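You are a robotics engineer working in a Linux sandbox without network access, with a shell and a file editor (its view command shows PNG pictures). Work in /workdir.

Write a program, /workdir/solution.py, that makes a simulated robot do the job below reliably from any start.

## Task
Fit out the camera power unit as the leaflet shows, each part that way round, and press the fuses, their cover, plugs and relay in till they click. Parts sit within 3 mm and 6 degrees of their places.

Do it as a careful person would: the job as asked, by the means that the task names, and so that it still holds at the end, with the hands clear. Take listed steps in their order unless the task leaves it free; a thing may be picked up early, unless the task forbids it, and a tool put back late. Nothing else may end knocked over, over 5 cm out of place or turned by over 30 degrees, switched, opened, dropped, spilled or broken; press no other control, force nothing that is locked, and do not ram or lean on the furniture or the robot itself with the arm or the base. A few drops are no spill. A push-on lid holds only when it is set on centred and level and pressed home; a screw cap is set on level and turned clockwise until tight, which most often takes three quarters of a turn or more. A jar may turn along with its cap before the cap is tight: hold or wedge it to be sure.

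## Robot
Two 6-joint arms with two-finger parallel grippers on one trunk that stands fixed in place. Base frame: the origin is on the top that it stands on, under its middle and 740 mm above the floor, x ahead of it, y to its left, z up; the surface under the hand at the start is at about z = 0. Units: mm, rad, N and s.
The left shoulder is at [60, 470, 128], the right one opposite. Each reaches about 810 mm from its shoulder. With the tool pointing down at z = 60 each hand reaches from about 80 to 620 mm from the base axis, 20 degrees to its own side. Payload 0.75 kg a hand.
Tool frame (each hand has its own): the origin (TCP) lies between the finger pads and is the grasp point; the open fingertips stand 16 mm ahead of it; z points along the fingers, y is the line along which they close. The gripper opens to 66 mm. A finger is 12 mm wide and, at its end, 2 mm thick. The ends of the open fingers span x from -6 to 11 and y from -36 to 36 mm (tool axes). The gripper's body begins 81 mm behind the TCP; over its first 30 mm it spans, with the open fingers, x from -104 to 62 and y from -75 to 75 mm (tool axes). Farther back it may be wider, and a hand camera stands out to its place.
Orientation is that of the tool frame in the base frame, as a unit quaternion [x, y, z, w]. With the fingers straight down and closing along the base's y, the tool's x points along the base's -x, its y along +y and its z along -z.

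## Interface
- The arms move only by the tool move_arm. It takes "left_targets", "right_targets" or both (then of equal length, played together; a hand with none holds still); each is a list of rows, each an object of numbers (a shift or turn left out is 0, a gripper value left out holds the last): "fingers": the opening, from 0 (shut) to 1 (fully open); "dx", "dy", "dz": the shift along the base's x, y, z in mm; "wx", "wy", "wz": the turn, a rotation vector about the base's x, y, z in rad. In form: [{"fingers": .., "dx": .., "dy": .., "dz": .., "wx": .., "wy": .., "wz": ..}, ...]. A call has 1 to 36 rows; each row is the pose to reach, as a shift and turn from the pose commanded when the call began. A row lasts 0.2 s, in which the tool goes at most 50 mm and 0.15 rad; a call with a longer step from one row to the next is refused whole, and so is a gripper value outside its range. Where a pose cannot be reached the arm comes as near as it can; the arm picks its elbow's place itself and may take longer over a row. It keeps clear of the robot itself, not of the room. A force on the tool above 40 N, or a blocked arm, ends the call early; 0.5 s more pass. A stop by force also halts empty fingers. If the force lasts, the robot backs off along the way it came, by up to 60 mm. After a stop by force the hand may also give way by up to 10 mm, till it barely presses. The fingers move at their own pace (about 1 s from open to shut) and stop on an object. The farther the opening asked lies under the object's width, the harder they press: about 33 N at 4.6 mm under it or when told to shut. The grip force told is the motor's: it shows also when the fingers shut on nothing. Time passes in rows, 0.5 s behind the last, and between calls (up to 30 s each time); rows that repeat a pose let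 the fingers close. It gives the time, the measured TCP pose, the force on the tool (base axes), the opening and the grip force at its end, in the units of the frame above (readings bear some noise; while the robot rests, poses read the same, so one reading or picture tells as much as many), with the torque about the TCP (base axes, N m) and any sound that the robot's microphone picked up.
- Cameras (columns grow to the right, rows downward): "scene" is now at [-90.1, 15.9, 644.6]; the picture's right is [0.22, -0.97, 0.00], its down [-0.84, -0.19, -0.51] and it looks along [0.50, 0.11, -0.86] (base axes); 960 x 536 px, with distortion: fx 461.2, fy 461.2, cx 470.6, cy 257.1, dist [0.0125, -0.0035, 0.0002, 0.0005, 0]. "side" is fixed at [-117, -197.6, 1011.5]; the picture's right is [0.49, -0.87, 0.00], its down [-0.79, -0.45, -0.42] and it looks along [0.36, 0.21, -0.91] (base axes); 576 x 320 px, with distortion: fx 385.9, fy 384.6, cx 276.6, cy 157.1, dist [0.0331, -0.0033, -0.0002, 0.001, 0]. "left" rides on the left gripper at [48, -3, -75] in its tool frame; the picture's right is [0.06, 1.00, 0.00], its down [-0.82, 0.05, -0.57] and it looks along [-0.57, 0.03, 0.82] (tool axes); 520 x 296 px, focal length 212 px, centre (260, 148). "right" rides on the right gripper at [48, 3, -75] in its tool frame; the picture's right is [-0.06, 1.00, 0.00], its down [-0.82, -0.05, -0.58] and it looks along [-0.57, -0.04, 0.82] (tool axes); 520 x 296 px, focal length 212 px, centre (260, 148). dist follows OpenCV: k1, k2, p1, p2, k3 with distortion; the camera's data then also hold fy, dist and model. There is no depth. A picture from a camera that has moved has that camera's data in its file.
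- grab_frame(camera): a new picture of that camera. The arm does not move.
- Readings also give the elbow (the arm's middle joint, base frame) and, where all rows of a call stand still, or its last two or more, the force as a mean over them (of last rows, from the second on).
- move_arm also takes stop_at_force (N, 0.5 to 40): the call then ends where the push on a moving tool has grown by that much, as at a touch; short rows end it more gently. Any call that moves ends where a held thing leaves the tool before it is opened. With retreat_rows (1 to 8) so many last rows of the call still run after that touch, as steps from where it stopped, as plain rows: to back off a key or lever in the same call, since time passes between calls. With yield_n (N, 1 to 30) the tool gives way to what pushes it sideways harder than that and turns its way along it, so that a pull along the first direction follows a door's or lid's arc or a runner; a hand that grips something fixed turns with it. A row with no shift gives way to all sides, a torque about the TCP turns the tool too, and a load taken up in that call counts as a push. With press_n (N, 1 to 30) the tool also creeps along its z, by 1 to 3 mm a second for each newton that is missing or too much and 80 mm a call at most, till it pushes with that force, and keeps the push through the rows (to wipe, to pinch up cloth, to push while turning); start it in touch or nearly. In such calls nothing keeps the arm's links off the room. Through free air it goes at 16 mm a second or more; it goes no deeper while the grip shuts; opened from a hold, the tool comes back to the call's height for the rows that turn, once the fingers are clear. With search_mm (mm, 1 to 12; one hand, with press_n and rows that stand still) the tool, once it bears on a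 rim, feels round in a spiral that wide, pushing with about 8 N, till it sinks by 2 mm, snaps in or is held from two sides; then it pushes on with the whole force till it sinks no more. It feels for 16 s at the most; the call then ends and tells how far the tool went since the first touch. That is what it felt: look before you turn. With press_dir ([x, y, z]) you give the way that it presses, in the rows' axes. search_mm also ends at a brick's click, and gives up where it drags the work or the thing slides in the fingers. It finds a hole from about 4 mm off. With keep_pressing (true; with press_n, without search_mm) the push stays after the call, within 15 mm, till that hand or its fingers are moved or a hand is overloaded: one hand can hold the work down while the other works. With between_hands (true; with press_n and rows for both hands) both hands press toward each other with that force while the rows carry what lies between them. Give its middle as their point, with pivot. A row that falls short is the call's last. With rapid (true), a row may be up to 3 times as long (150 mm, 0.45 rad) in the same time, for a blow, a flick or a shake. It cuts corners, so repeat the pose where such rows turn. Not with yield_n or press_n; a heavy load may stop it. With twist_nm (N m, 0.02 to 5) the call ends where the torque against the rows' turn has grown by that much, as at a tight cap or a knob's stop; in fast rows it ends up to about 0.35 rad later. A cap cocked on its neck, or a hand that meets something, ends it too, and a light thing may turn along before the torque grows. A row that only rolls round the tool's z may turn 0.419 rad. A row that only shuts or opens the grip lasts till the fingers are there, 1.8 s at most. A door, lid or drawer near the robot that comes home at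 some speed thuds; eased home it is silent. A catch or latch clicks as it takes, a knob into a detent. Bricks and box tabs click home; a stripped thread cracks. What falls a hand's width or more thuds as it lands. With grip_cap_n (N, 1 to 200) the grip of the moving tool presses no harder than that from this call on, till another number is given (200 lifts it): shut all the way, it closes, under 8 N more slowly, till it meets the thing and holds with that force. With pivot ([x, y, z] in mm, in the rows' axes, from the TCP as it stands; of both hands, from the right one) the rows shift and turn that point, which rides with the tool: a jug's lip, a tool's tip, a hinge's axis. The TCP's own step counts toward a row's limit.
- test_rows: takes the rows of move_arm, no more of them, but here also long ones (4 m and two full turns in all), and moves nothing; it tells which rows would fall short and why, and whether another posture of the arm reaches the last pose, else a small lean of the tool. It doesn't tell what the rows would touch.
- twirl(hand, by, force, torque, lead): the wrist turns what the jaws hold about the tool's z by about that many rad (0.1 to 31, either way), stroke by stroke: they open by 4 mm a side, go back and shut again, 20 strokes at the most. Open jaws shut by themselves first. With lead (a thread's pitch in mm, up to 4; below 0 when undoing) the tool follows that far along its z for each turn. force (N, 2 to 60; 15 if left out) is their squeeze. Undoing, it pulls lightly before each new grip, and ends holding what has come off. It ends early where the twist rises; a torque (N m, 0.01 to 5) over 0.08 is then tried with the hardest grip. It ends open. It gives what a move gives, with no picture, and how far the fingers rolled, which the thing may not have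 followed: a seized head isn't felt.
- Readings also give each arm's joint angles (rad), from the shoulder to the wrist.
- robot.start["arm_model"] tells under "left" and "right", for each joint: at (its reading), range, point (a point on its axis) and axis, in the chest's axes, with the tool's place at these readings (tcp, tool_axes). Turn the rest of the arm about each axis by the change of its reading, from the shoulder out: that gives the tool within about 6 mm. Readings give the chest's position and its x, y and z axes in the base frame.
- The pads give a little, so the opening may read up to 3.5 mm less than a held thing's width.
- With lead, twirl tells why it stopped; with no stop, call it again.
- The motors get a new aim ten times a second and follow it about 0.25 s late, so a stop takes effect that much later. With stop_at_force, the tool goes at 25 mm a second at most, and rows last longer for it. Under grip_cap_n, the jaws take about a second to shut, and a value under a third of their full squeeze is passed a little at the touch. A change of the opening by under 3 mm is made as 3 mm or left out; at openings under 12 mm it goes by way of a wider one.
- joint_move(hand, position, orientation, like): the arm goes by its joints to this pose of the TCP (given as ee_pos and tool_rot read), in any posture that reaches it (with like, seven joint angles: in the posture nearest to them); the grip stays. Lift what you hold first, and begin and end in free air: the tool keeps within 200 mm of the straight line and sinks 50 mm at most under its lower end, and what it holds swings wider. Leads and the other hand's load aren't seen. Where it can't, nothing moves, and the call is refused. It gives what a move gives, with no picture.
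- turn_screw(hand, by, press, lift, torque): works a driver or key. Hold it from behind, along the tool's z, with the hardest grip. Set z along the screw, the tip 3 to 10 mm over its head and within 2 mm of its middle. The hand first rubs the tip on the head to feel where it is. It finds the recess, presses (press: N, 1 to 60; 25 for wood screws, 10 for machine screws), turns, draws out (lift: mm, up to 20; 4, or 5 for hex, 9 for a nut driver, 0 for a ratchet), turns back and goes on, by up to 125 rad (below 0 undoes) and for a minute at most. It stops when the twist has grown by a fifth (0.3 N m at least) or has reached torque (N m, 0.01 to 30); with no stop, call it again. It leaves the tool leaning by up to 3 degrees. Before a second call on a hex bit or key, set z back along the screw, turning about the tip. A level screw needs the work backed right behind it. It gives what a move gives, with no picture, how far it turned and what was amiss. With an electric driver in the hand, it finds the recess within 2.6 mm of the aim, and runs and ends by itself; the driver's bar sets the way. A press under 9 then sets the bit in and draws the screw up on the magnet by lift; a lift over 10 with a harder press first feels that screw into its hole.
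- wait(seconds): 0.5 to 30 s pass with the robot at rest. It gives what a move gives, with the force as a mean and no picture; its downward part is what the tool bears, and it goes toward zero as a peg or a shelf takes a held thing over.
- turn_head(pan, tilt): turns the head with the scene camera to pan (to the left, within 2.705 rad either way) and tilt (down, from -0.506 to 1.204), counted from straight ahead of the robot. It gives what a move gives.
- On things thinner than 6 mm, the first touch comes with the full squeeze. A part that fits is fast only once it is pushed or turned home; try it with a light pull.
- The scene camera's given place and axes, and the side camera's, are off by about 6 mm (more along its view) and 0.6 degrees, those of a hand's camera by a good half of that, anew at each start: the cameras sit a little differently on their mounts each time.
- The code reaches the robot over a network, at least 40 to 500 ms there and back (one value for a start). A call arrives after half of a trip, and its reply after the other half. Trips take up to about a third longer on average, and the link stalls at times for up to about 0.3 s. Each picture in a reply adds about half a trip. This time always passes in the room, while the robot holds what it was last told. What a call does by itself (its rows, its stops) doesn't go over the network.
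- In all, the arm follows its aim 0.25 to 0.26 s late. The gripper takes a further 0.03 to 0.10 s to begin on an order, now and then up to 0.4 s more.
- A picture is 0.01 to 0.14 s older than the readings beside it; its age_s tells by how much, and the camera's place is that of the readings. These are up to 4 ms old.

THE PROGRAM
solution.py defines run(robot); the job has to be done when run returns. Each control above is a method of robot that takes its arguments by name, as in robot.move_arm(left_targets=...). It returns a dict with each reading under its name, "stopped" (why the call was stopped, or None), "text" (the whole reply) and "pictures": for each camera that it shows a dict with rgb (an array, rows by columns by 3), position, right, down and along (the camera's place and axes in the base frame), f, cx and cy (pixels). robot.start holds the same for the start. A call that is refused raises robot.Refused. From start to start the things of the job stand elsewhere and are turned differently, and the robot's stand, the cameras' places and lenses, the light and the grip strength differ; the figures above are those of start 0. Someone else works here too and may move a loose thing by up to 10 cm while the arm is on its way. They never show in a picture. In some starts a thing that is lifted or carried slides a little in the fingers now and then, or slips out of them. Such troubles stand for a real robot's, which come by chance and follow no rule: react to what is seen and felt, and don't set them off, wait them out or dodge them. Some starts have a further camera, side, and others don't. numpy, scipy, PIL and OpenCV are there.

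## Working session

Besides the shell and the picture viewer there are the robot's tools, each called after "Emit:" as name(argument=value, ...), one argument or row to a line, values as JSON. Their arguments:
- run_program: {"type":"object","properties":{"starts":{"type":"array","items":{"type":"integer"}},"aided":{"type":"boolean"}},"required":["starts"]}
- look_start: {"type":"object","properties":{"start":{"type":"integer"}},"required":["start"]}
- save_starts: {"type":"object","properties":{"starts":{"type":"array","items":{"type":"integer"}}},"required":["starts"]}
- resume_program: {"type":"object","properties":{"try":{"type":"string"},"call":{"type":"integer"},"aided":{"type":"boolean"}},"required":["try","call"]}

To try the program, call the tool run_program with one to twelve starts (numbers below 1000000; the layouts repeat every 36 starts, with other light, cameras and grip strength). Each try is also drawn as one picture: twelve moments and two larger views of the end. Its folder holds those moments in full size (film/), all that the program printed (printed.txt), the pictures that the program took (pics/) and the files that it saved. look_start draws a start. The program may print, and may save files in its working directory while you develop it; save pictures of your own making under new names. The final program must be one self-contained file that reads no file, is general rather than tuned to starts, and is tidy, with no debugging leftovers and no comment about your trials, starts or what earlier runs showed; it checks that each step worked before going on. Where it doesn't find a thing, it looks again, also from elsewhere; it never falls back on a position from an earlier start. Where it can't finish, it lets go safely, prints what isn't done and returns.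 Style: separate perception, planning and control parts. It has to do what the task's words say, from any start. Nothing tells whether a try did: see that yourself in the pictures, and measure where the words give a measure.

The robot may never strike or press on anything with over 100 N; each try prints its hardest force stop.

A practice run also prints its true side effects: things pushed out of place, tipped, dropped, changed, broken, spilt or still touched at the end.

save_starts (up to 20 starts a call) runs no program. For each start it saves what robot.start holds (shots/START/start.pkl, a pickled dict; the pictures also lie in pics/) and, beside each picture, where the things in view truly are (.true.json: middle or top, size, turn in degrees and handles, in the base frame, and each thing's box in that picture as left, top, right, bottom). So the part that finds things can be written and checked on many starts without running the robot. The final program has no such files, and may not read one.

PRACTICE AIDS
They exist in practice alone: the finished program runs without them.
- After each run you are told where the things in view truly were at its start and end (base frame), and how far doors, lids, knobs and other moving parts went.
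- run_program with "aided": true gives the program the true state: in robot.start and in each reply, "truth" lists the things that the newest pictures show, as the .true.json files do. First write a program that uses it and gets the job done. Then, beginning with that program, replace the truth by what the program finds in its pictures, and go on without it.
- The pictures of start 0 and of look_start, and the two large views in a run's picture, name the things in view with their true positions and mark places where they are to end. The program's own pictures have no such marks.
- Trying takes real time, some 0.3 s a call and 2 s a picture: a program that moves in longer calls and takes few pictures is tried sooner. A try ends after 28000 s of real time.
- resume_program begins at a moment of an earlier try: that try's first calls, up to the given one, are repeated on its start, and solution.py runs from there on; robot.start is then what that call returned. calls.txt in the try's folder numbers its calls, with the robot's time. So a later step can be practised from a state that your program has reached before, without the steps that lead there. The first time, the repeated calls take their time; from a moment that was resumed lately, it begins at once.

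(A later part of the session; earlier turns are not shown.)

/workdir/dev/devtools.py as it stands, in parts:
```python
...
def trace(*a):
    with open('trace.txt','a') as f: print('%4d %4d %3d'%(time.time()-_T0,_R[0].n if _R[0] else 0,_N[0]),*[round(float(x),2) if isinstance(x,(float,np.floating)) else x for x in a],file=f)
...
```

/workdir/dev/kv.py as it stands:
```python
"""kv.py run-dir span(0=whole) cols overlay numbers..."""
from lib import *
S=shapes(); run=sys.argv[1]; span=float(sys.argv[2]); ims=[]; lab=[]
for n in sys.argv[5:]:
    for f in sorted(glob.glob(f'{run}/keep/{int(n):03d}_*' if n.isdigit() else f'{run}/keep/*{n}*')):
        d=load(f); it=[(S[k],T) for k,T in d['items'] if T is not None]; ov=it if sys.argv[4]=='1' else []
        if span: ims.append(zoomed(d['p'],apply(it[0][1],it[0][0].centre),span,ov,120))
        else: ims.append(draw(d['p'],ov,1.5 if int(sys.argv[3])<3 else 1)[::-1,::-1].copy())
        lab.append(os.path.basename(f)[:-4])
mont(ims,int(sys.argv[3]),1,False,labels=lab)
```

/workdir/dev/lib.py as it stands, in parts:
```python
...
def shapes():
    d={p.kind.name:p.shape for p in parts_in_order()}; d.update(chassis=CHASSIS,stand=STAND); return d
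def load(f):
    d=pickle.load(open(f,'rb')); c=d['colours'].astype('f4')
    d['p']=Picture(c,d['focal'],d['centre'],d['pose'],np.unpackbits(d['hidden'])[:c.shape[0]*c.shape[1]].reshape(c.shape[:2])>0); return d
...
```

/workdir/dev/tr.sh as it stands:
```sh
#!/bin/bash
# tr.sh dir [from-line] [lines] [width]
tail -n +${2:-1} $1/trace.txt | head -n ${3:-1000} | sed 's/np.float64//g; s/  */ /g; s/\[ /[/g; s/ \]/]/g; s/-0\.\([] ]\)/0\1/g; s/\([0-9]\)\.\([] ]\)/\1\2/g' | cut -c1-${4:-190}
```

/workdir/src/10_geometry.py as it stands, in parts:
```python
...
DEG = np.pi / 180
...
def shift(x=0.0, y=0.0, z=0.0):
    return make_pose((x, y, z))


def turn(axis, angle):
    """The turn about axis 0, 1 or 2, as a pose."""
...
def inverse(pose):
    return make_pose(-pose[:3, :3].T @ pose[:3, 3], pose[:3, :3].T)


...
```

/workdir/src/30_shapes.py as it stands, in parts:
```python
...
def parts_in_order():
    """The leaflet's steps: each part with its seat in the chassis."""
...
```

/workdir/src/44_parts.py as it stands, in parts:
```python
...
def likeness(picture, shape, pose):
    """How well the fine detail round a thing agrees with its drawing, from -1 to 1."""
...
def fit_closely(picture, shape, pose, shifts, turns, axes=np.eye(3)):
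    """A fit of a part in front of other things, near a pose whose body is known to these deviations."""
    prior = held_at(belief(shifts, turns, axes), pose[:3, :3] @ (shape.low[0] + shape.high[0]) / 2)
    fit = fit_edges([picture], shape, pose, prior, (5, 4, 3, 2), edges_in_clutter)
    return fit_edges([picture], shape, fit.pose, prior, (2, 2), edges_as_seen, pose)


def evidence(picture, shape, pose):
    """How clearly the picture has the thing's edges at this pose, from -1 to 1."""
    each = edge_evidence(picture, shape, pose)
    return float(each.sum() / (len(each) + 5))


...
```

```bash
cd /workdir; python3 - <<'E'
import glob,re,collections
ev=collections.defaultdict(list)
for r in sorted(glob.glob('runs/02[1-4]_*')):
    kind=None
    for l in open(r+'/trace.txt'):
        w=l.split()
        if len(w)>4 and w[3]=='pick': kind=w[5] if w[5] in('fuse','cover') else w[4]
        if len(w)>4 and w[3]=='held': ev[kind].append((float(w[-1]),r[5:],w[2],'SLID' in l))
for k,v in ev.items():
    v.sort(); a=[x[0] for x in v]; print(k,len(v),'median',a[len(a)//2],[x for x in v[:9]])
E
grep -n "slid\|SLID" runs/024_start1/trace.txt | head; dev/tr.sh runs/024_start1 10 50 170
```

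```text
supply 52 median 0.63 [(-0.03, '024_start1', '7', False), (0.08, '021_start3', '7', False), (0.11, '021_start3', '8', False), (0.48, '021_start4', '6', False), (0.49, '023_start4', '6', False), (0.52, '021_start3', '9', False), (0.52, '021_start4', '7', False), (0.53, '021_start4', '9', False), (0.53, '023_start4', '7', False)]
battery 48 median 0.66 [(0.52, '024_start2', '21', False), (0.55, '024_start2', '18', False), (0.55, '024_start2', '20', False), (0.55, '024_start8', '17', False), (0.56, '023_start3', '18', False), (0.57, '024_start3', '17', False), (0.58, '021_start4', '18', False), (0.59, '023_start3', '16', False), (0.59, '023_start4', '18', False)]
fuse 152 median 0.54 [(0.08, '021_start0', '32', False), (0.14, '021_start0', '30', False), (0.14, '021_start0', '33', False), (0.16, '021_start0', '31', False), (0.25, '021_start0', '29', False), (0.34, '024_start8', '49', False), (0.38, '024_start8', '45', False), (0.39, '021_start0', '77', False), (0.39, '024_start8', '44', False)]
cover 16 median 0.6 [(0.49, '023_start4', '85', False), (0.5, '021_start0', '100', False), (0.52, '024_start8', '89', False), (0.53, '021_start0', '101', False), (0.53, '023_start4', '84', False), (0.56, '024_start8', '90', False), (0.57, '023_start4', '82', False), (0.58, '021_start0', '99', False), (0.6, '024_start5', '85', False)]
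plug 94 median 0.59 [(0.42, '024_start8', '117', False), (0.43, '023_start4', '125', False), (0.46, '021_start0', '114', False), (0.48, '023_start4', '132', False), (0.48, '024_start5', '96', False), (0.49, '023_start4', '95', False), (0.49, '024_start8', '142', False), (0.5, '023_start4', '147', False), (0.5, '024_start5', '112', False)]
relay 26 median 0.77 [(0.24, '023_start4', '164', False), (0.25, '023_start4', '165', False), (0.29, '023_start4', '167', False), (0.3, '023_start4', '166', False), (0.37, '023_start4', '159', False), (0.43, '023_start4', '158', False), (0.44, '023_start4', '157', True), (0.56, '023_start4', '156', False), (0.64, '024_start5', '158', False)]
None 2 median 0.52 [(0.52, '022_start5', '42', False), (0.52, '022_start5', '43', False)]
23: 127   52   8   held 51.5 SLID [-2.6 -0.5 11.7  1.  -1.  -0.1] ev 0.73
 90 37 5 down -0.7 [-0.1 0.3 0.3 0 0.2 -0.2] [1.9 -2.4 7.7]
 91 38 5 shut 51.8 [-0.3 0.4 -0.2 0.1 0.1 -0.1]
 94 40 5 held 51.8 [-0.6 0.1 -0.6 -0.1 -0.4 0.1] ev 0.74
 101 42 6 CHECKPOINT 42 insert supply
 102 43 6 held 51.8 [0 0 0 -0.1 0 0] ev 0.72
 102 43 7 chassis 0.73 86 [0.1 -0.5 0.3 -0.1 0.1 0]
 102 43 7 off seat [-0.3 -0.3 28.8 -0.5 -0.4 0.1] [3.4 -2.6 5.2] TRUE [-0.1 -1.1 28.2] y-90 t1
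 106 45 7 held 51.5 [-1.3 0.1 0.3 0.5 -1.5 -0.1] ev -0.03
 106 45 8 chassis 0.74 73 [0.1 0.3 -0.3 0.3 -0.2 0]
 106 45 8 off seat [-0.7 0.9 18.2 1 -0.5 0.1] [2.3 -2.9 5.5] TRUE [-0.1 -0.1 0.2] y-90 t0
 111 49 8 lined up 10.5 [0.7 0.3 15.2 -0.3 -0.3 -0.2]
 112 50 8 lowered 8.0 [0.9 -0.2 13 -0.4 -0.4 0] [-11.3 12.7 23.3]
 124 51 8 TEXT the left tool went since the first touch: [0.5, 0.0, -1.4]
 127 52 8 held 51.5 SLID [-2.6 -0.5 11.7 1 -1 -0.1] ev 0.73
 127 52 9 chassis 0.74 73 [0 -0.1 -0.1 0 0 0]
 127 52 9 off seat [0.9 0.7 0.1 0.2 0.6 0] [4.9 -5.9 10.2] TRUE [0.9 -0.1 0.2] y-90 t0
 134 58 9 chassis 0.09 6 [-12.2 -12.1 -8 0.3 -0.4 -0.1]
 134 58 9 TROUBLE the chassis is not where it was
 135 59 9 CHECKPOINT 59 fit supply
 136 61 9 chassis 0.04 3 [-8.6 -15.8 -5.8 0 0 0.3]
 136 61 9 TROUBLE the chassis is not where it was
 136 61 9 CHECKPOINT 61 fit supply
 137 63 9 chassis 0.05 4 [-7.2 -16.9 -14.4 -0.6 -0.7 0.2]
 137 63 9 TROUBLE the chassis is not where it was
 137 63 9 CHECKPOINT 63 fit supply
 138 65 9 chassis 0.11 8 [0.1 4.6 -0.8 -2.4 -0.6 0.2]
 138 65 9 TROUBLE the chassis is not where it was
 138 65 9 CHECKPOINT 65 fit supply
 140 67 9 chassis 0.07 5 [-13.1 -14.8 -6.2 0.4 -0.4 0.1]
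 140 67 9 TROUBLE the chassis is not where it was
 140 67 9 CHECKPOINT 67 fit supply
 141 69 9 chassis 0.09 7 [-13.3 -14.1 -5.1 0.4 -0.2 0.1]
 141 69 9 TROUBLE the chassis is not where it was
 141 69 9 CHECKPOINT 69 fit supply
 142 71 9 chassis 0.04 3 [-10.7 -13.9 -3.6 0.2 -0.2 0.5]
 142 71 9 TROUBLE the chassis is not where it was
 142 71 9 CHECKPOINT 71 fit supply
 143 73 9 chassis 0.08 6 [-11.3 -14.9 -6.8 0.4 -0.3 -0.2]
 143 73 9 TROUBLE the chassis is not where it was
```

```bash
cd /workdir; grep -n "fit relay" runs/023_start4/trace.txt | head -2; n=$(grep -n "fit relay" runs/023_start4/trace.txt | head -1 | cut -d: -f1); dev/tr.sh runs/023_start4 $n 90 170 | grep -v "chassis 0"; python3 dev/kv.py runs/023_start4 70 5 1 157 158 159 160 161 162 163 164 165 166 167 168 169 170 171; cat dev/mont.py | head -20
```

```text
406: 991  688 152 CHECKPOINT 688 fit relay
472:1102  782 168 CHECKPOINT 782 fit relay
 991 688 152 CHECKPOINT 688 fit relay
 996 692 153 chassis from the head 0.94 149 [-0.2 0 0 0 0 0.2]
 997 692 153 spotted rela 86 (450 -114)
1005 696 153 located relay left score 0.72 lead 0.13 tint 0.99 0.99 93 [451.4 -114.9 13.8] [-1 0 0] was [450.7 -114.1 14]
1005 696 155 pick relay left cost 0.2 gap 42.1 depth 18.0 width 28.1 [0.7 -0.4 -0.6] 
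1010 699 155 above 0.94 [0.5 0 -0.2 -0.1 -0.3 0.1] ev 0.79
1012 702 156 down -0.7 [0.6 -0.5 1.4 -0.1 0 0.3] [0.1 -2.6 5]
1012 703 156 shut 26.6 [0.5 -0.9 0.9 -0.2 0.1 0.1]
1014 705 156 held 26.6 [-1.3 0.3 0.3 -0.3 -0.8 -0.3] ev 0.56
1022 707 157 CHECKPOINT 707 insert relay
1022 708 157 held 26.6 SLID [8.4 0.1 6.9 -0.1 1.2 0.3] ev 0.44
1022 708 158 off seat [11.5 0.6 23 -0.1 -1.6 -0.5] [-0.3 -2 6.2] TRUE [20 0 30] y179 t38
1024 710 158 held 26.6 [0.2 -0.1 0 0 0.3 0.2] ev 0.43
1025 710 159 off seat [0.6 -0.4 15.3 0.4 -0.6 -0.5] [-0.6 7.7 0.5] TRUE [9 -1 22] y179 t37
1029 714 159 lined up 9.9 [0.8 0.2 9.1 -0.1 0.2 0.2]
1032 717 159 lowered 2.4 [-0.1 0.3 2.8 0.3 -0.1 0.3] [-1.7 -2.7 7]
1033 718 159 push 4 [-1 0.6 -1.1 0.4 0 -0.1] [-1.7 1.9 6.1]
1035 719 159 push 8 [-3.1 0.7 -4.1 0.4 0.2 0] [-2.4 -3.7 9.5]
1036 720 159 push 12 [-5.1 0.9 -7.9 0.8 0.6 -0.6] [-3.4 -3.2 8.4]
1037 721 159 held 26.6 [-1.9 0 -0.8 0 -2.7 0] ev 0.37
1037 721 160 off seat [-5.3 0.3 -4.2 0.8 3.7 -0.4] [-3.4 -3.2 8.4] TRUE [4 0 5.9] y178 t50
1043 726 160 inspect relay [3.6 0.6 5.6 0.6 -9 -0.4] ev [37 37 39 44] TRUE [-1 0 0.9] y180 t68
1047 732 161 push 4 [0.1 0.7 -0.8 0.2 0 0.1] [3.3 -7.3 15.4]
1049 733 161 push 8 [0.1 0.7 -0.9 0.1 0 0.1] [2 -5.4 16.6]
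1050 734 161 push 12 [0 0.7 -1 0.1 0.1 0.1] [3.2 -7.3 21.2]
1051 735 161 push 16 [0 0.7 -1.1 0.1 0 0.1] [-0.9 1.8 17.9]
1052 736 161 push 20 [0 0.7 -1.1 0.1 0 0.1] [1.8 -4.4 22.6]
1053 737 161 push 24 [-0.1 0.8 -1.2 0.1 0 0.1] [3.8 -6.8 28.3]
1055 738 161 push 28 [-0.1 0.9 -1.3 0.1 0.1 0.2] [3.8 -7.9 33.5]
1057 741 161 inspect relay [4 0.5 6.2 -0.1 -9.6 -0.1] ev [40 39 38 43] TRUE [-1 0 0.9] y180 t69
1061 747 162 push 4 [-0.4 1.2 -1 0.5 0.1 0] [2.8 -5.5 14]
1062 748 162 push 8 [-0.4 1.2 -1.1 0.5 0.3 0] [1.2 -6 17.1]
1063 749 162 push 12 [-0.4 1.1 -1.2 0.5 0.3 0] [-1.3 6.2 15.3]
1065 750 162 push 16 [-0.5 1.1 -1.3 0.5 0.3 0] [2.6 -4.5 22.6]
1066 751 162 push 20 [-0.5 1.1 -1.4 0.4 0.3 0] [4.7 -13.4 30.8]
1067 752 162 push 24 [-0.6 1.1 -1.4 0.2 0.3 0] [6.9 -14 33.8]
1068 753 162 TEXT stopped in row 3 (left hand): the force on the tool passed its limit at 40 N (the readings are from after the stop)
1068 753 162 push 28 [-0.2 1.3 -1 0.2 0 0.1] [-0.9 5.3 2.5]
1071 757 162 inspect relay [3.7 -0.1 5 -0.7 -9.6 0.2] ev [42 42 42 45] TRUE [-1 0 0.9] y-180 t69
1071 757 163 pick relay left cost 0.0 gap 42.1 depth 18.0 width 28.1 [0.2 0 -1] 
1076 760 163 above 0.3 [-1.5 -0.2 -1.5 -0.2 0.2 -0.2] ev 0.31
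1078 763 164 down -0.7 [-0.4 -0.2 0 0.2 0.3 0.3] [1.8 -2.4 6.8]
1078 764 164 shut 27.0 [-0.3 0 -0.8 0.2 -0.1 0.3]
1081 766 164 held 27.0 [-0.1 0 0.4 0.2 -1.2 -0.2] ev 0.24
1083 767 165 CHECKPOINT 767 insert relay
1084 768 165 held 27.0 [-0.1 0 0.3 -0.1 -0.1 0.2] ev 0.25
1084 768 166 off seat [-0.2 -0.6 23.4 -0.2 -0.4 -0.4] [-5.9 11.8 -0.2] TRUE [-1 0 22] y178 t58
1086 770 166 held 27.0 [-0.1 0 0.3 0 -0.2 0.1] ev 0.3
1086 770 167 off seat [-0.7 0.6 15.9 -0.2 0 0.3] [0 -1.2 4.9] TRUE [-1 1 15] y179 t57
1089 772 167 lined up 11.4 [0.1 -0.3 11 0 0.1 0.1]
1092 775 167 lowered 2.4 [0.3 -0.2 4 0.1 0.1 0] [0.2 -0.5 10.3]
1094 776 167 push 4 [0.3 -0.2 0 0 0.1 0] [2.5 -6.7 12.5]
1095 777 167 push 8 [0.3 -0.1 -0.2 0 0.1 0] [4.3 -6.8 16.2]
1097 778 167 push 12 [0.2 0 -0.5 0.1 0 0] [-2.4 4.7 14.9]
1098 779 167 held 26.6 [-0.1 0 0.3 0 -0.1 0] ev 0.29
1098 779 168 off seat [-0.3 -0.6 3.7 0.2 0.3 -0.1] [-2.4 4.7 14.9] TRUE [-1 0 2.9] y179 t57
1102 782 168 TROUBLE it did not sit right
1102 782 168 CHECKPOINT 782 fit relay
1103 784 168 inspect relay [-2.6 2.2 0.4 4.1 4.4 0.9] ev [43 43 43 32] TRUE [-3 0 0.9] y180 t66
1107 790 169 push 4 [-0.2 0.4 -0.8 0.1 0 0] [2.6 -7.3 13.4]
1108 791 169 push 8 [-0.2 0.4 -0.9 0.1 0 0] [0.1 -0.5 12.6]
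1109 792 169 push 12 [-0.2 0.4 -1 0 0.2 0] [1.5 -4.3 18.1]
1110 793 169 push 16 [-0.3 0.4 -1.1 0 0.2 0] [3.7 -9 23.4]
1112 794 169 push 20 [-0.3 0.4 -1.1 0.1 0 0.1] [2.1 -4.7 25.8]
1113 795 169 push 24 [-0.3 0.4 -1.2 0.1 0 0.1] [1.6 -3.7 26.9]
1114 796 169 push 28 [-0.4 0.4 -1.3 0.1 0 0.1] [4.6 -10.1 36.9]
1116 799 169 inspect relay [-2.3 2.1 0.4 3.6 4.2 1.2] ev [43 44 44 44] TRUE [-3 0 0.9] y-180 t67
1120 805 170 push 4 [-0.3 0.6 -0.6 0 0.1 -0.1] [-2.5 5.9 6]
1121 806 170 push 8 [-0.4 0.6 -0.8 0 0.1 -0.1] [0.4 -0.8 12.9]
1122 807 170 push 12 [-0.5 0.6 -0.9 0 0.2 -0.1] [1.9 -4.2 17]
1124 808 170 push 16 [-0.6 0.6 -1 0 0.2 -0.1] [2.8 -8 23.7]
1125 809 170 push 20 [-0.5 0.6 -1 0.1 0.1 0] [1.2 -2.3 23.3]
1127 810 170 push 24 [-0.5 0.6 -1.1 0.1 0.1 0] [1.1 -4.4 26.9]
1128 811 170 push 28 [-0.5 0.6 -1.2 0.1 0.1 0] [2.7 -8.9 33.6]
1132 814 170 inspect relay [-0.8 2.4 0.6 3.9 0.6 1.4] ev [37 37 37 37] TRUE [-3 0 0.9] y180 t67
1132 814 171 CHECKPOINT 814 check supply
1135 816 171 inspect supply [-0.3 0.4 0.1 -0.3 0.3 -0.3] ev [60 60 60 10] TRUE [-0.1 0.9 0.2] y-90 t0
import cv2,numpy as np,sys
def mont(files,cols=2,scale=1.8,flip=True,out='/workdir/view/a.png',crop=None,labels=None):
    ims=[]
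    for i,f in enumerate(files):
        im=cv2.imread(f) if isinstance(f,str) else f
        if flip and im.shape[1]==520: im=im[::-1,::-1]
        if crop: im=im[crop[1]:crop[3],crop[0]:crop[2]]
        im=cv2.resize(im,None,fx=scale,fy=scale,interpolation=cv2.INTER_CUBIC)
        t=labels[i] if labels else (f.split('/')[-1][:-4] if isinstance(f,str) else '')
        cv2.putText(im,t,(5,16),0,.5,(0,255,255),1,cv2.LINE_AA); ims.append(im)
    H=max(i.shape[0] for i in ims); W=max(i.shape[1] for i in ims)
    ims=[np.pad(i,((0,H-i.shape[0]),(0,W-i.shape[1]),(0,0))) for i in ims]
    while len(ims)%cols: ims.append(np.zeros_like(ims[0]))
    cv2.imwrite(out,np.vstack([np.hstack(ims[i:i+cols]) for i in range(0,len(ims),cols)]))
if __name__=='__main__':
    import argparse
    a=argparse.ArgumentParser(); a.add_argument('f',nargs='+'); a.add_argument('-c',type=int,default=2); a.add_argument('-s',type=float,default=1.8); a.add_argument('-n',action='store_true'); a.add_argument('-o',default='/workdir/view/a.png'); a.add_argument('-r',type=int,nargs=4)
    a=a.parse_args(); mont(a.f,a.c,a.s,not a.n,a.o,a.r)
```

View /workdir/view/a.png

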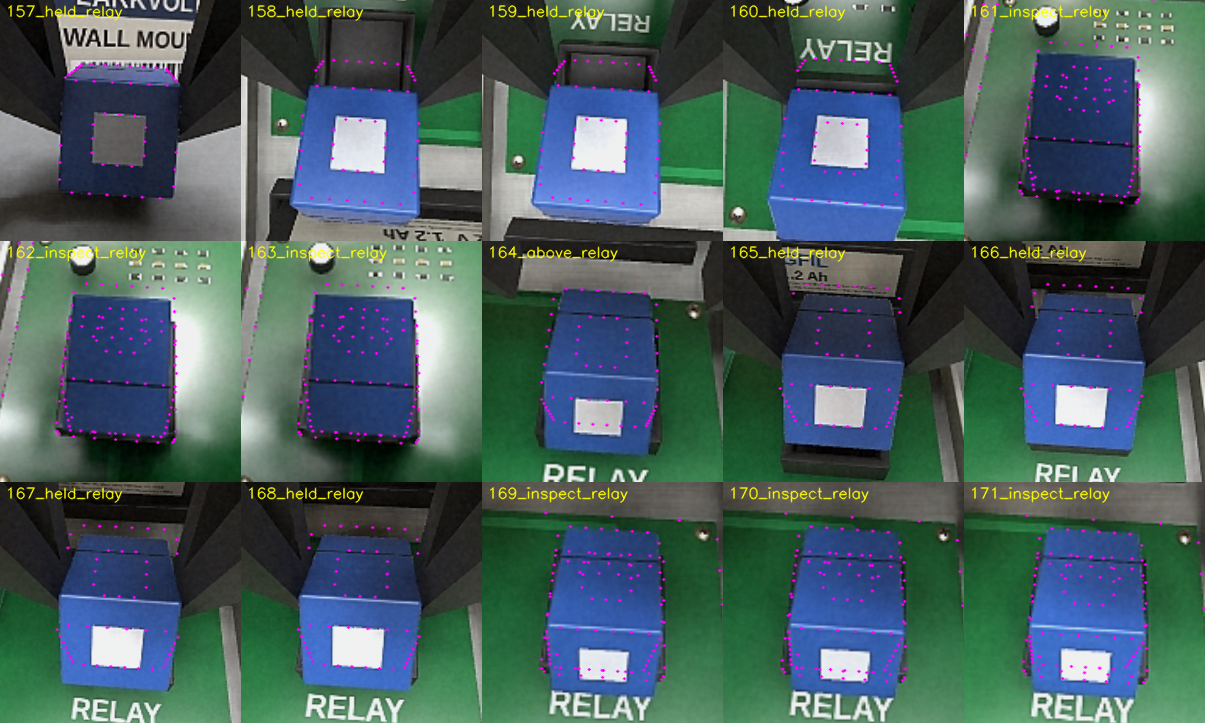

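```bash
cd /workdir; ls runs/023_start4 runs/023_start4/film | head -40; for f in runs/023_start4/*.txt runs/023_start4/*.json; do echo $f; wc $f; done; tail -5 runs/023_start4/printed.txt | cut -c1-600; python3 - <<'E'
import pickle,glob
f=sorted(glob.glob('/workdir/runs/023_start4/keep/1[78]*'))[-1]
d=pickle.load(open(f,'rb')); print(f); 
for t in d['truth']: print({k:v for k,v in t.items() if k!='box'})
E
```

```text
runs/023_start4:
calls.txt
film
film.png
keep
pics
printed.txt
solution.py
trace.txt

runs/023_start4/film:
00_0s.png
01_64s.png
02_127s.png
03_260s.png
04_376s.png
05_583s.png
06_763s.png
07_910s.png
08_1065s.png
09_1357s.png
10_1550s.png
11_1815s.png
runs/023_start4/calls.txt
  853  3412 18610 runs/023_start4/calls.txt
runs/023_start4/printed.txt
 1  4 22 runs/023_start4/printed.txt
runs/023_start4/trace.txt
  526  8339 40755 runs/023_start4/trace.txt
runs/023_start4/*.json
All parts are fitted.
/workdir/runs/023_start4/keep/181_inspect_relay.pkl
{'name': 'supply module', 'centre': [319.0, 211.0, 23.0], 'size': [99.0, 52.0, 34.0], 'yaw': -90.0, 'tilt': 0, 'foot_top_z': [6.0, 40.0]}
{'name': 'backup battery', 'centre': [318.0, 91.0, 32.0], 'size': [97.0, 43.0, 52.0], 'yaw': -90.0, 'tilt': 0, 'foot_top_z': [6.0, 58.0]}
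{'name': 'purple fuse', 'centre': [247.0, 241.0, 22.0], 'size': [5.0, 19.0, 19.0], 'yaw': 91.0, 'tilt': 0, 'foot_top_z': [13.0, 32.0]}
{'name': 'pink fuse', 'centre': [247.0, 207.0, 22.0], 'size': [5.0, 19.0, 19.0], 'yaw': -89.0, 'tilt': 1, 'foot_top_z': [13.0, 32.0]}
{'name': 'orange fuse', 'centre': [247.0, 173.0, 22.0], 'size': [5.0, 19.0, 19.0], 'yaw': 91.0, 'tilt': 1, 'foot_top_z': [12.0, 32.0]}
{'name': 'red fuse', 'centre': [247.0, 139.0, 23.0], 'size': [5.0, 19.0, 19.0], 'yaw': 91.0, 'tilt': 1, 'foot_top_z': [13.0, 32.0]}
{'name': 'output plug', 'centre': [197.0, 207.0, 24.0], 'size': [16.0, 12.0, 23.0], 'yaw': 89.0, 'tilt': 0, 'foot_top_z': [13.0, 36.0]}
{'name': 'output plug', 'centre': [197.0, 173.0, 24.0], 'size': [16.0, 12.0, 23.0], 'yaw': 90.0, 'tilt': 0, 'foot_top_z': [13.0, 36.0]}
{'name': 'output plug', 'centre': [197.0, 139.0, 24.0], 'size': [16.0, 12.0, 23.0], 'yaw': 89.0, 'tilt': 0, 'foot_top_z': [13.0, 36.0]}
{'name': 'output plug', 'centre': [197.0, 241.0, 24.0], 'size': [16.0, 12.0, 23.0], 'yaw': 89.0, 'tilt': 0, 'foot_top_z': [13.0, 36.0]}
{'name': 'blue relay', 'centre': [230.0, 74.0, 32.0], 'size': [28.0, 28.0, 36.0], 'yaw': 180.0, 'tilt': 67, 'foot_top_z': [12.0, 52.0]}
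{'name': 'fuse cover', 'centre': [247.0, 190.0, 24.0], 'size': [133.0, 34.0, 28.0], 'yaw': 90.0, 'tilt': 0, 'foot_top_z': [10.0, 38.0]}
{'name': 'power unit chassis', 'centre': [263.0, 150.0, 11.0], 'size': [250.0, 200.0, 23.0], 'yaw': -90.0, 'tilt': 0, 'foot_top_z': [0.0, 23.0]}
{'name': 'fuse stand', 'centre': [228.0, -95.0, 8.0], 'size': [160.0, 110.0, 15.0], 'yaw': -90.0, 'tilt': 0, 'foot_top_z': [0.0, 15.0]}
{'name': 'diode ring', 'centre': [330.0, -414.0, 19.0], 'size': [46.0, 46.0, 6.0], 'yaw': -90.0, 'tilt': 0, 'foot_top_z': [16.0, 22.0]}
{'name': 'power board', 'centre': [246.0, -414.0, 21.0], 'size': [46.0, 46.0, 11.0], 'yaw': -90.0, 'tilt': 0, 'foot_top_z': [16.0, 27.0]}wc: 'runs/023_start4/*.json': No such file or directory
```

```bash
cd /workdir; cat > dev/i1.py <<'E'
from lib import *
import re,collections
S=shapes(); K={p.kind.name:p.kind for p in parts_in_order()}
rows=collections.defaultdict(list)
for r in [x for a in sys.argv[1:] for x in sorted(glob.glob('runs/'+a))]:
    tr={int(l.split()[2])+1:l for l in open(r+'/trace.txt') if len(l.split())>3 and l.split()[3]=='inspect'}
    for f in sorted(glob.glob(r+'/keep/*inspect*')):
        d=load(f); name,T=d['items'][0]; n=int(os.path.basename(f)[:3]); l=tr.get(n,'')
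        m=re.search(r'TRUE \[(.*)\] y(-?\d+) t(\d+)',l)
        if not m: continue
        off=np.array(m.group(1).split(),float); tilt=int(m.group(3))
        sh=K[name].fine
        rows['fuse' if K[name].thin else name].append((evidence(d['p'],sh,T),likeness(d['p'],K[name].shape,T),off,tilt,r[5:],n))
for k,v in rows.items():
    good=[x for x in v if x[3]<7]; bad=[x for x in v if x[3]>=7]
    e=np.array([x[:2] for x in good]); print(k,len(good),'ev',np.percentile(e[:,0],[0,5,50]),'like',np.percentile(e[:,1],[0,5,50]))
    for x in bad: print('   bad %.2f %.2f'%x[:2],*x[2:])
E
python3 dev/i1.py '02[134]_*'
```

```text
supply 18 ev [0.6  0.6  0.75] like [0.37 0.38 0.4 ]
battery 18 ev [0.49 0.5  0.56] like [0.14 0.2  0.36]
fuse 50 ev [0.48 0.54 0.64] like [0.22 0.33 0.49]
   bad 0.08 0.01 [ 1.  10.3  2.9] 90 021_start3 55
   bad 0.15 0.13 [ 1.  -9.   2.9] 90 021_start5 46
   bad 0.50 0.25 [-2.  -1.   4.9] 13 023_start3 34
   bad 0.67 0.45 [-1.   0.   4.9] 7 023_start4 54
   bad 0.37 -0.23 [ 2.  -2.   4.9] 16 024_start2 39
   bad 0.18 0.14 [ 0.  -4.   3.9] 26 024_start2 40
   bad 0.39 0.23 [-2.  -2.   4.9] 18 024_start3 33
   bad 0.41 0.20 [-2.   0.   4.9] 16 024_start3 34
   bad 0.36 0.23 [-2.   0.   4.9] 16 024_start3 35
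   bad 0.24 0.17 [-2.   0.   4.9] 16 024_start3 37
   bad 0.53 0.50 [1.  0.  4.9] 7 024_start5 37
   bad 0.63 0.35 [1.  0.  4.9] 7 024_start5 64
   bad 0.31 0.16 [2.  1.  4.9] 11 024_start7 39
fuse cover 10 ev [0.61 0.62 0.66] like [-0.23 -0.22 -0.13]
plug 47 ev [0.42 0.47 0.55] like [0.34 0.43 0.56]
relay 8 ev [0.61 0.61 0.64] like [0.56 0.56 0.6 ]
   bad 0.45 0.21 [-1.   0.   0.9] 68 023_start4 161
   bad 0.44 0.21 [-1.   0.   0.9] 69 023_start4 162
   bad 0.46 0.24 [-1.   0.   0.9] 69 023_start4 163
   bad 0.44 0.16 [-3.   0.   0.9] 66 023_start4 169
   bad 0.44 0.15 [-3.   0.   0.9] 67 023_start4 170
   bad 0.38 0.10 [-3.   0.   0.9] 67 023_start4 171
   bad 0.44 0.17 [-3.   0.   0.9] 67 023_start4 181
```

```bash
cd /workdir; cat > dev/h2.py <<'E'
from lib import *
import re,collections
K={p.kind.name:p.kind for p in parts_in_order()}
rows=collections.defaultdict(list)
for r in [x for a in sys.argv[1:] for x in sorted(glob.glob('runs/'+a))]:
    for f in sorted(glob.glob(r+'/keep/*held*')):
        d=load(f); name,T=d['items'][0]; n=int(os.path.basename(f)[:3]); sh=K[name].fine
        tool=d['tool']; piv=tool@shift(3.4,0,12)
        alt=[]
        for a in (-15,15):
            W=piv@turn(1,a*DEG)@inverse(piv)@T
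            W=fit_closely(d['p'],sh,W,[1,.4,1],[.01,.02,.01],tool[:3,:3]).pose
            alt.append((evidence(d['p'],sh,W),likeness(d['p'],K[name].shape,W)))
        rows['fuse' if K[name].thin else name].append((evidence(d['p'],sh,T),likeness(d['p'],K[name].shape,T),*max(alt,key=sum),r[5:],n))
for k,v in rows.items():
    e=np.array([x[:4] for x in v]); print(k,len(v),'ev',np.percentile(e[:,0],[5,50]),'like',np.percentile(e[:,1],[5,50]),'sum',np.percentile(e[:,0]+e[:,1],[5,50]),' wrong by 15: ev',np.percentile(e[:,2],[50,95]),'like',np.percentile(e[:,3],[50,95]),'sum',np.percentile(e[:,2]+e[:,3],[50,95]))
    print('    ',['%.2f %.2f %s %d'%(x[0],x[1],x[4],x[5]) for x in sorted(v,key=lambda x:x[0]+x[1])[:8]])
E
time python3 dev/h2.py '02[34]_*'; grep -c "heard.*snap" runs/02[134]_*/trace.txt; grep -h "heard" runs/02[134]_*/trace.txt | awk '{$1=$2=$3="";print}' | sort | uniq -c
```

```text
supply 36 ev [0.52 0.63] like [0.26 0.32] sum [0.8  0.99]  wrong by 15: ev [0.36 0.62] like [0.11 0.33] sum [0.44 0.95]
     ['-0.03 -0.02 024_start1 8', '0.49 0.27 023_start4 7', '0.55 0.26 023_start3 10', '0.55 0.27 024_start3 9', '0.53 0.29 023_start4 8', '0.55 0.30 023_start4 10', '0.54 0.32 023_start4 9', '0.55 0.32 023_start3 9']
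battery 32 ev [0.55 0.64] like [0.54 0.61] sum [1.12 1.26]  wrong by 15: ev [0.06 0.14] like [0.11 0.22] sum [0.18 0.28]
     ['0.52 0.53 024_start2 22', '0.60 0.50 023_start4 17', '0.55 0.58 024_start8 18', '0.55 0.60 024_start2 21', '0.59 0.56 023_start3 17', '0.56 0.60 023_start3 19', '0.62 0.54 024_start7 22', '0.59 0.59 023_start4 19']
fuse 101 ev [0.42 0.56] like [0.14 0.54] sum [0.64 1.08]  wrong by 15: ev [0.68 0.79] like [0.4  0.56] sum [1.06 1.29]
     ['0.41 -0.12 023_start3 43', '0.34 0.10 024_start8 50', '0.39 0.08 024_start8 45', '0.38 0.14 024_start8 46', '0.41 0.21 023_start3 26', '0.47 0.17 023_start3 66', '0.47 0.21 023_start3 67', '0.56 0.14 024_start8 40']
fuse cover 12 ev [0.51 0.6 ] like [0.12 0.25] sum [0.71 0.84]  wrong by 15: ev [0.15 0.36] like [0.12 0.3 ] sum [0.28 0.6 ]
     ['0.56 0.13 024_start8 91', '0.49 0.23 023_start4 86', '0.64 0.10 024_start5 89', '0.53 0.24 023_start4 85', '0.52 0.27 024_start8 90', '0.60 0.21 024_start5 88', '0.65 0.22 024_start5 87', '0.63 0.26 023_start4 84']
plug 70 ev [0.49 0.58] like [0.37 0.61] sum [0.86 1.2 ]  wrong by 15: ev [0.56 0.74] like [0.5  0.57] sum [1.03 1.25]
     ['0.42 -0.09 024_start8 118', '0.49 0.31 024_start8 143', '0.50 0.35 023_start4 148', '0.51 0.35 023_start4 118', '0.48 0.39 023_start4 133', '0.43 0.48 023_start4 126', '0.49 0.51 023_start4 96', '0.50 0.55 024_start8 128']
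relay 20 ev [0.24 0.72] like [-0.09  0.61] sum [0.17 1.3 ]  wrong by 15: ev [0.61 0.81] like [0.48 0.56] sum [1.09 1.33]
     ['0.25 -0.09 023_start4 166', '0.24 -0.07 023_start4 165', '0.30 -0.09 023_start4 167', '0.29 -0.07 023_start4 168', '0.37 0.36 023_start4 160', '0.43 0.52 023_start4 159', '0.44 0.54 023_start4 158', '0.56 0.65 023_start4 157']
runs/021_start0/trace.txt:10
runs/021_start3/trace.txt:1
runs/021_start4/trace.txt:0
runs/021_start5/trace.txt:0
runs/023_start3/trace.txt:3
runs/023_start4/trace.txt:9
runs/023_start5/trace.txt:0
runs/023_start8/trace.txt:0
runs/024_start1/trace.txt:0
runs/024_start2/trace.txt:0
runs/024_start3/trace.txt:0
runs/024_start5/trace.txt:10
runs/024_start7/trace.txt:0
runs/024_start8/trace.txt:10
     41    TEXT heard: snap
      1    TEXT the left tool went since the first touch: [-1.4, 1.0, -9.1] | heard: snap | stopped in row 2 (left hand): it sank and bears again, or is held from two sides
      1    TEXT the left tool went since the first touch: [-2.3, 0.9, -13.2] | heard: snap | stopped in row 2 (left hand): it sank and bears again, or is held from two sides
real	0m39.365s
user	0m37.929s
sys	0m1.164s
```

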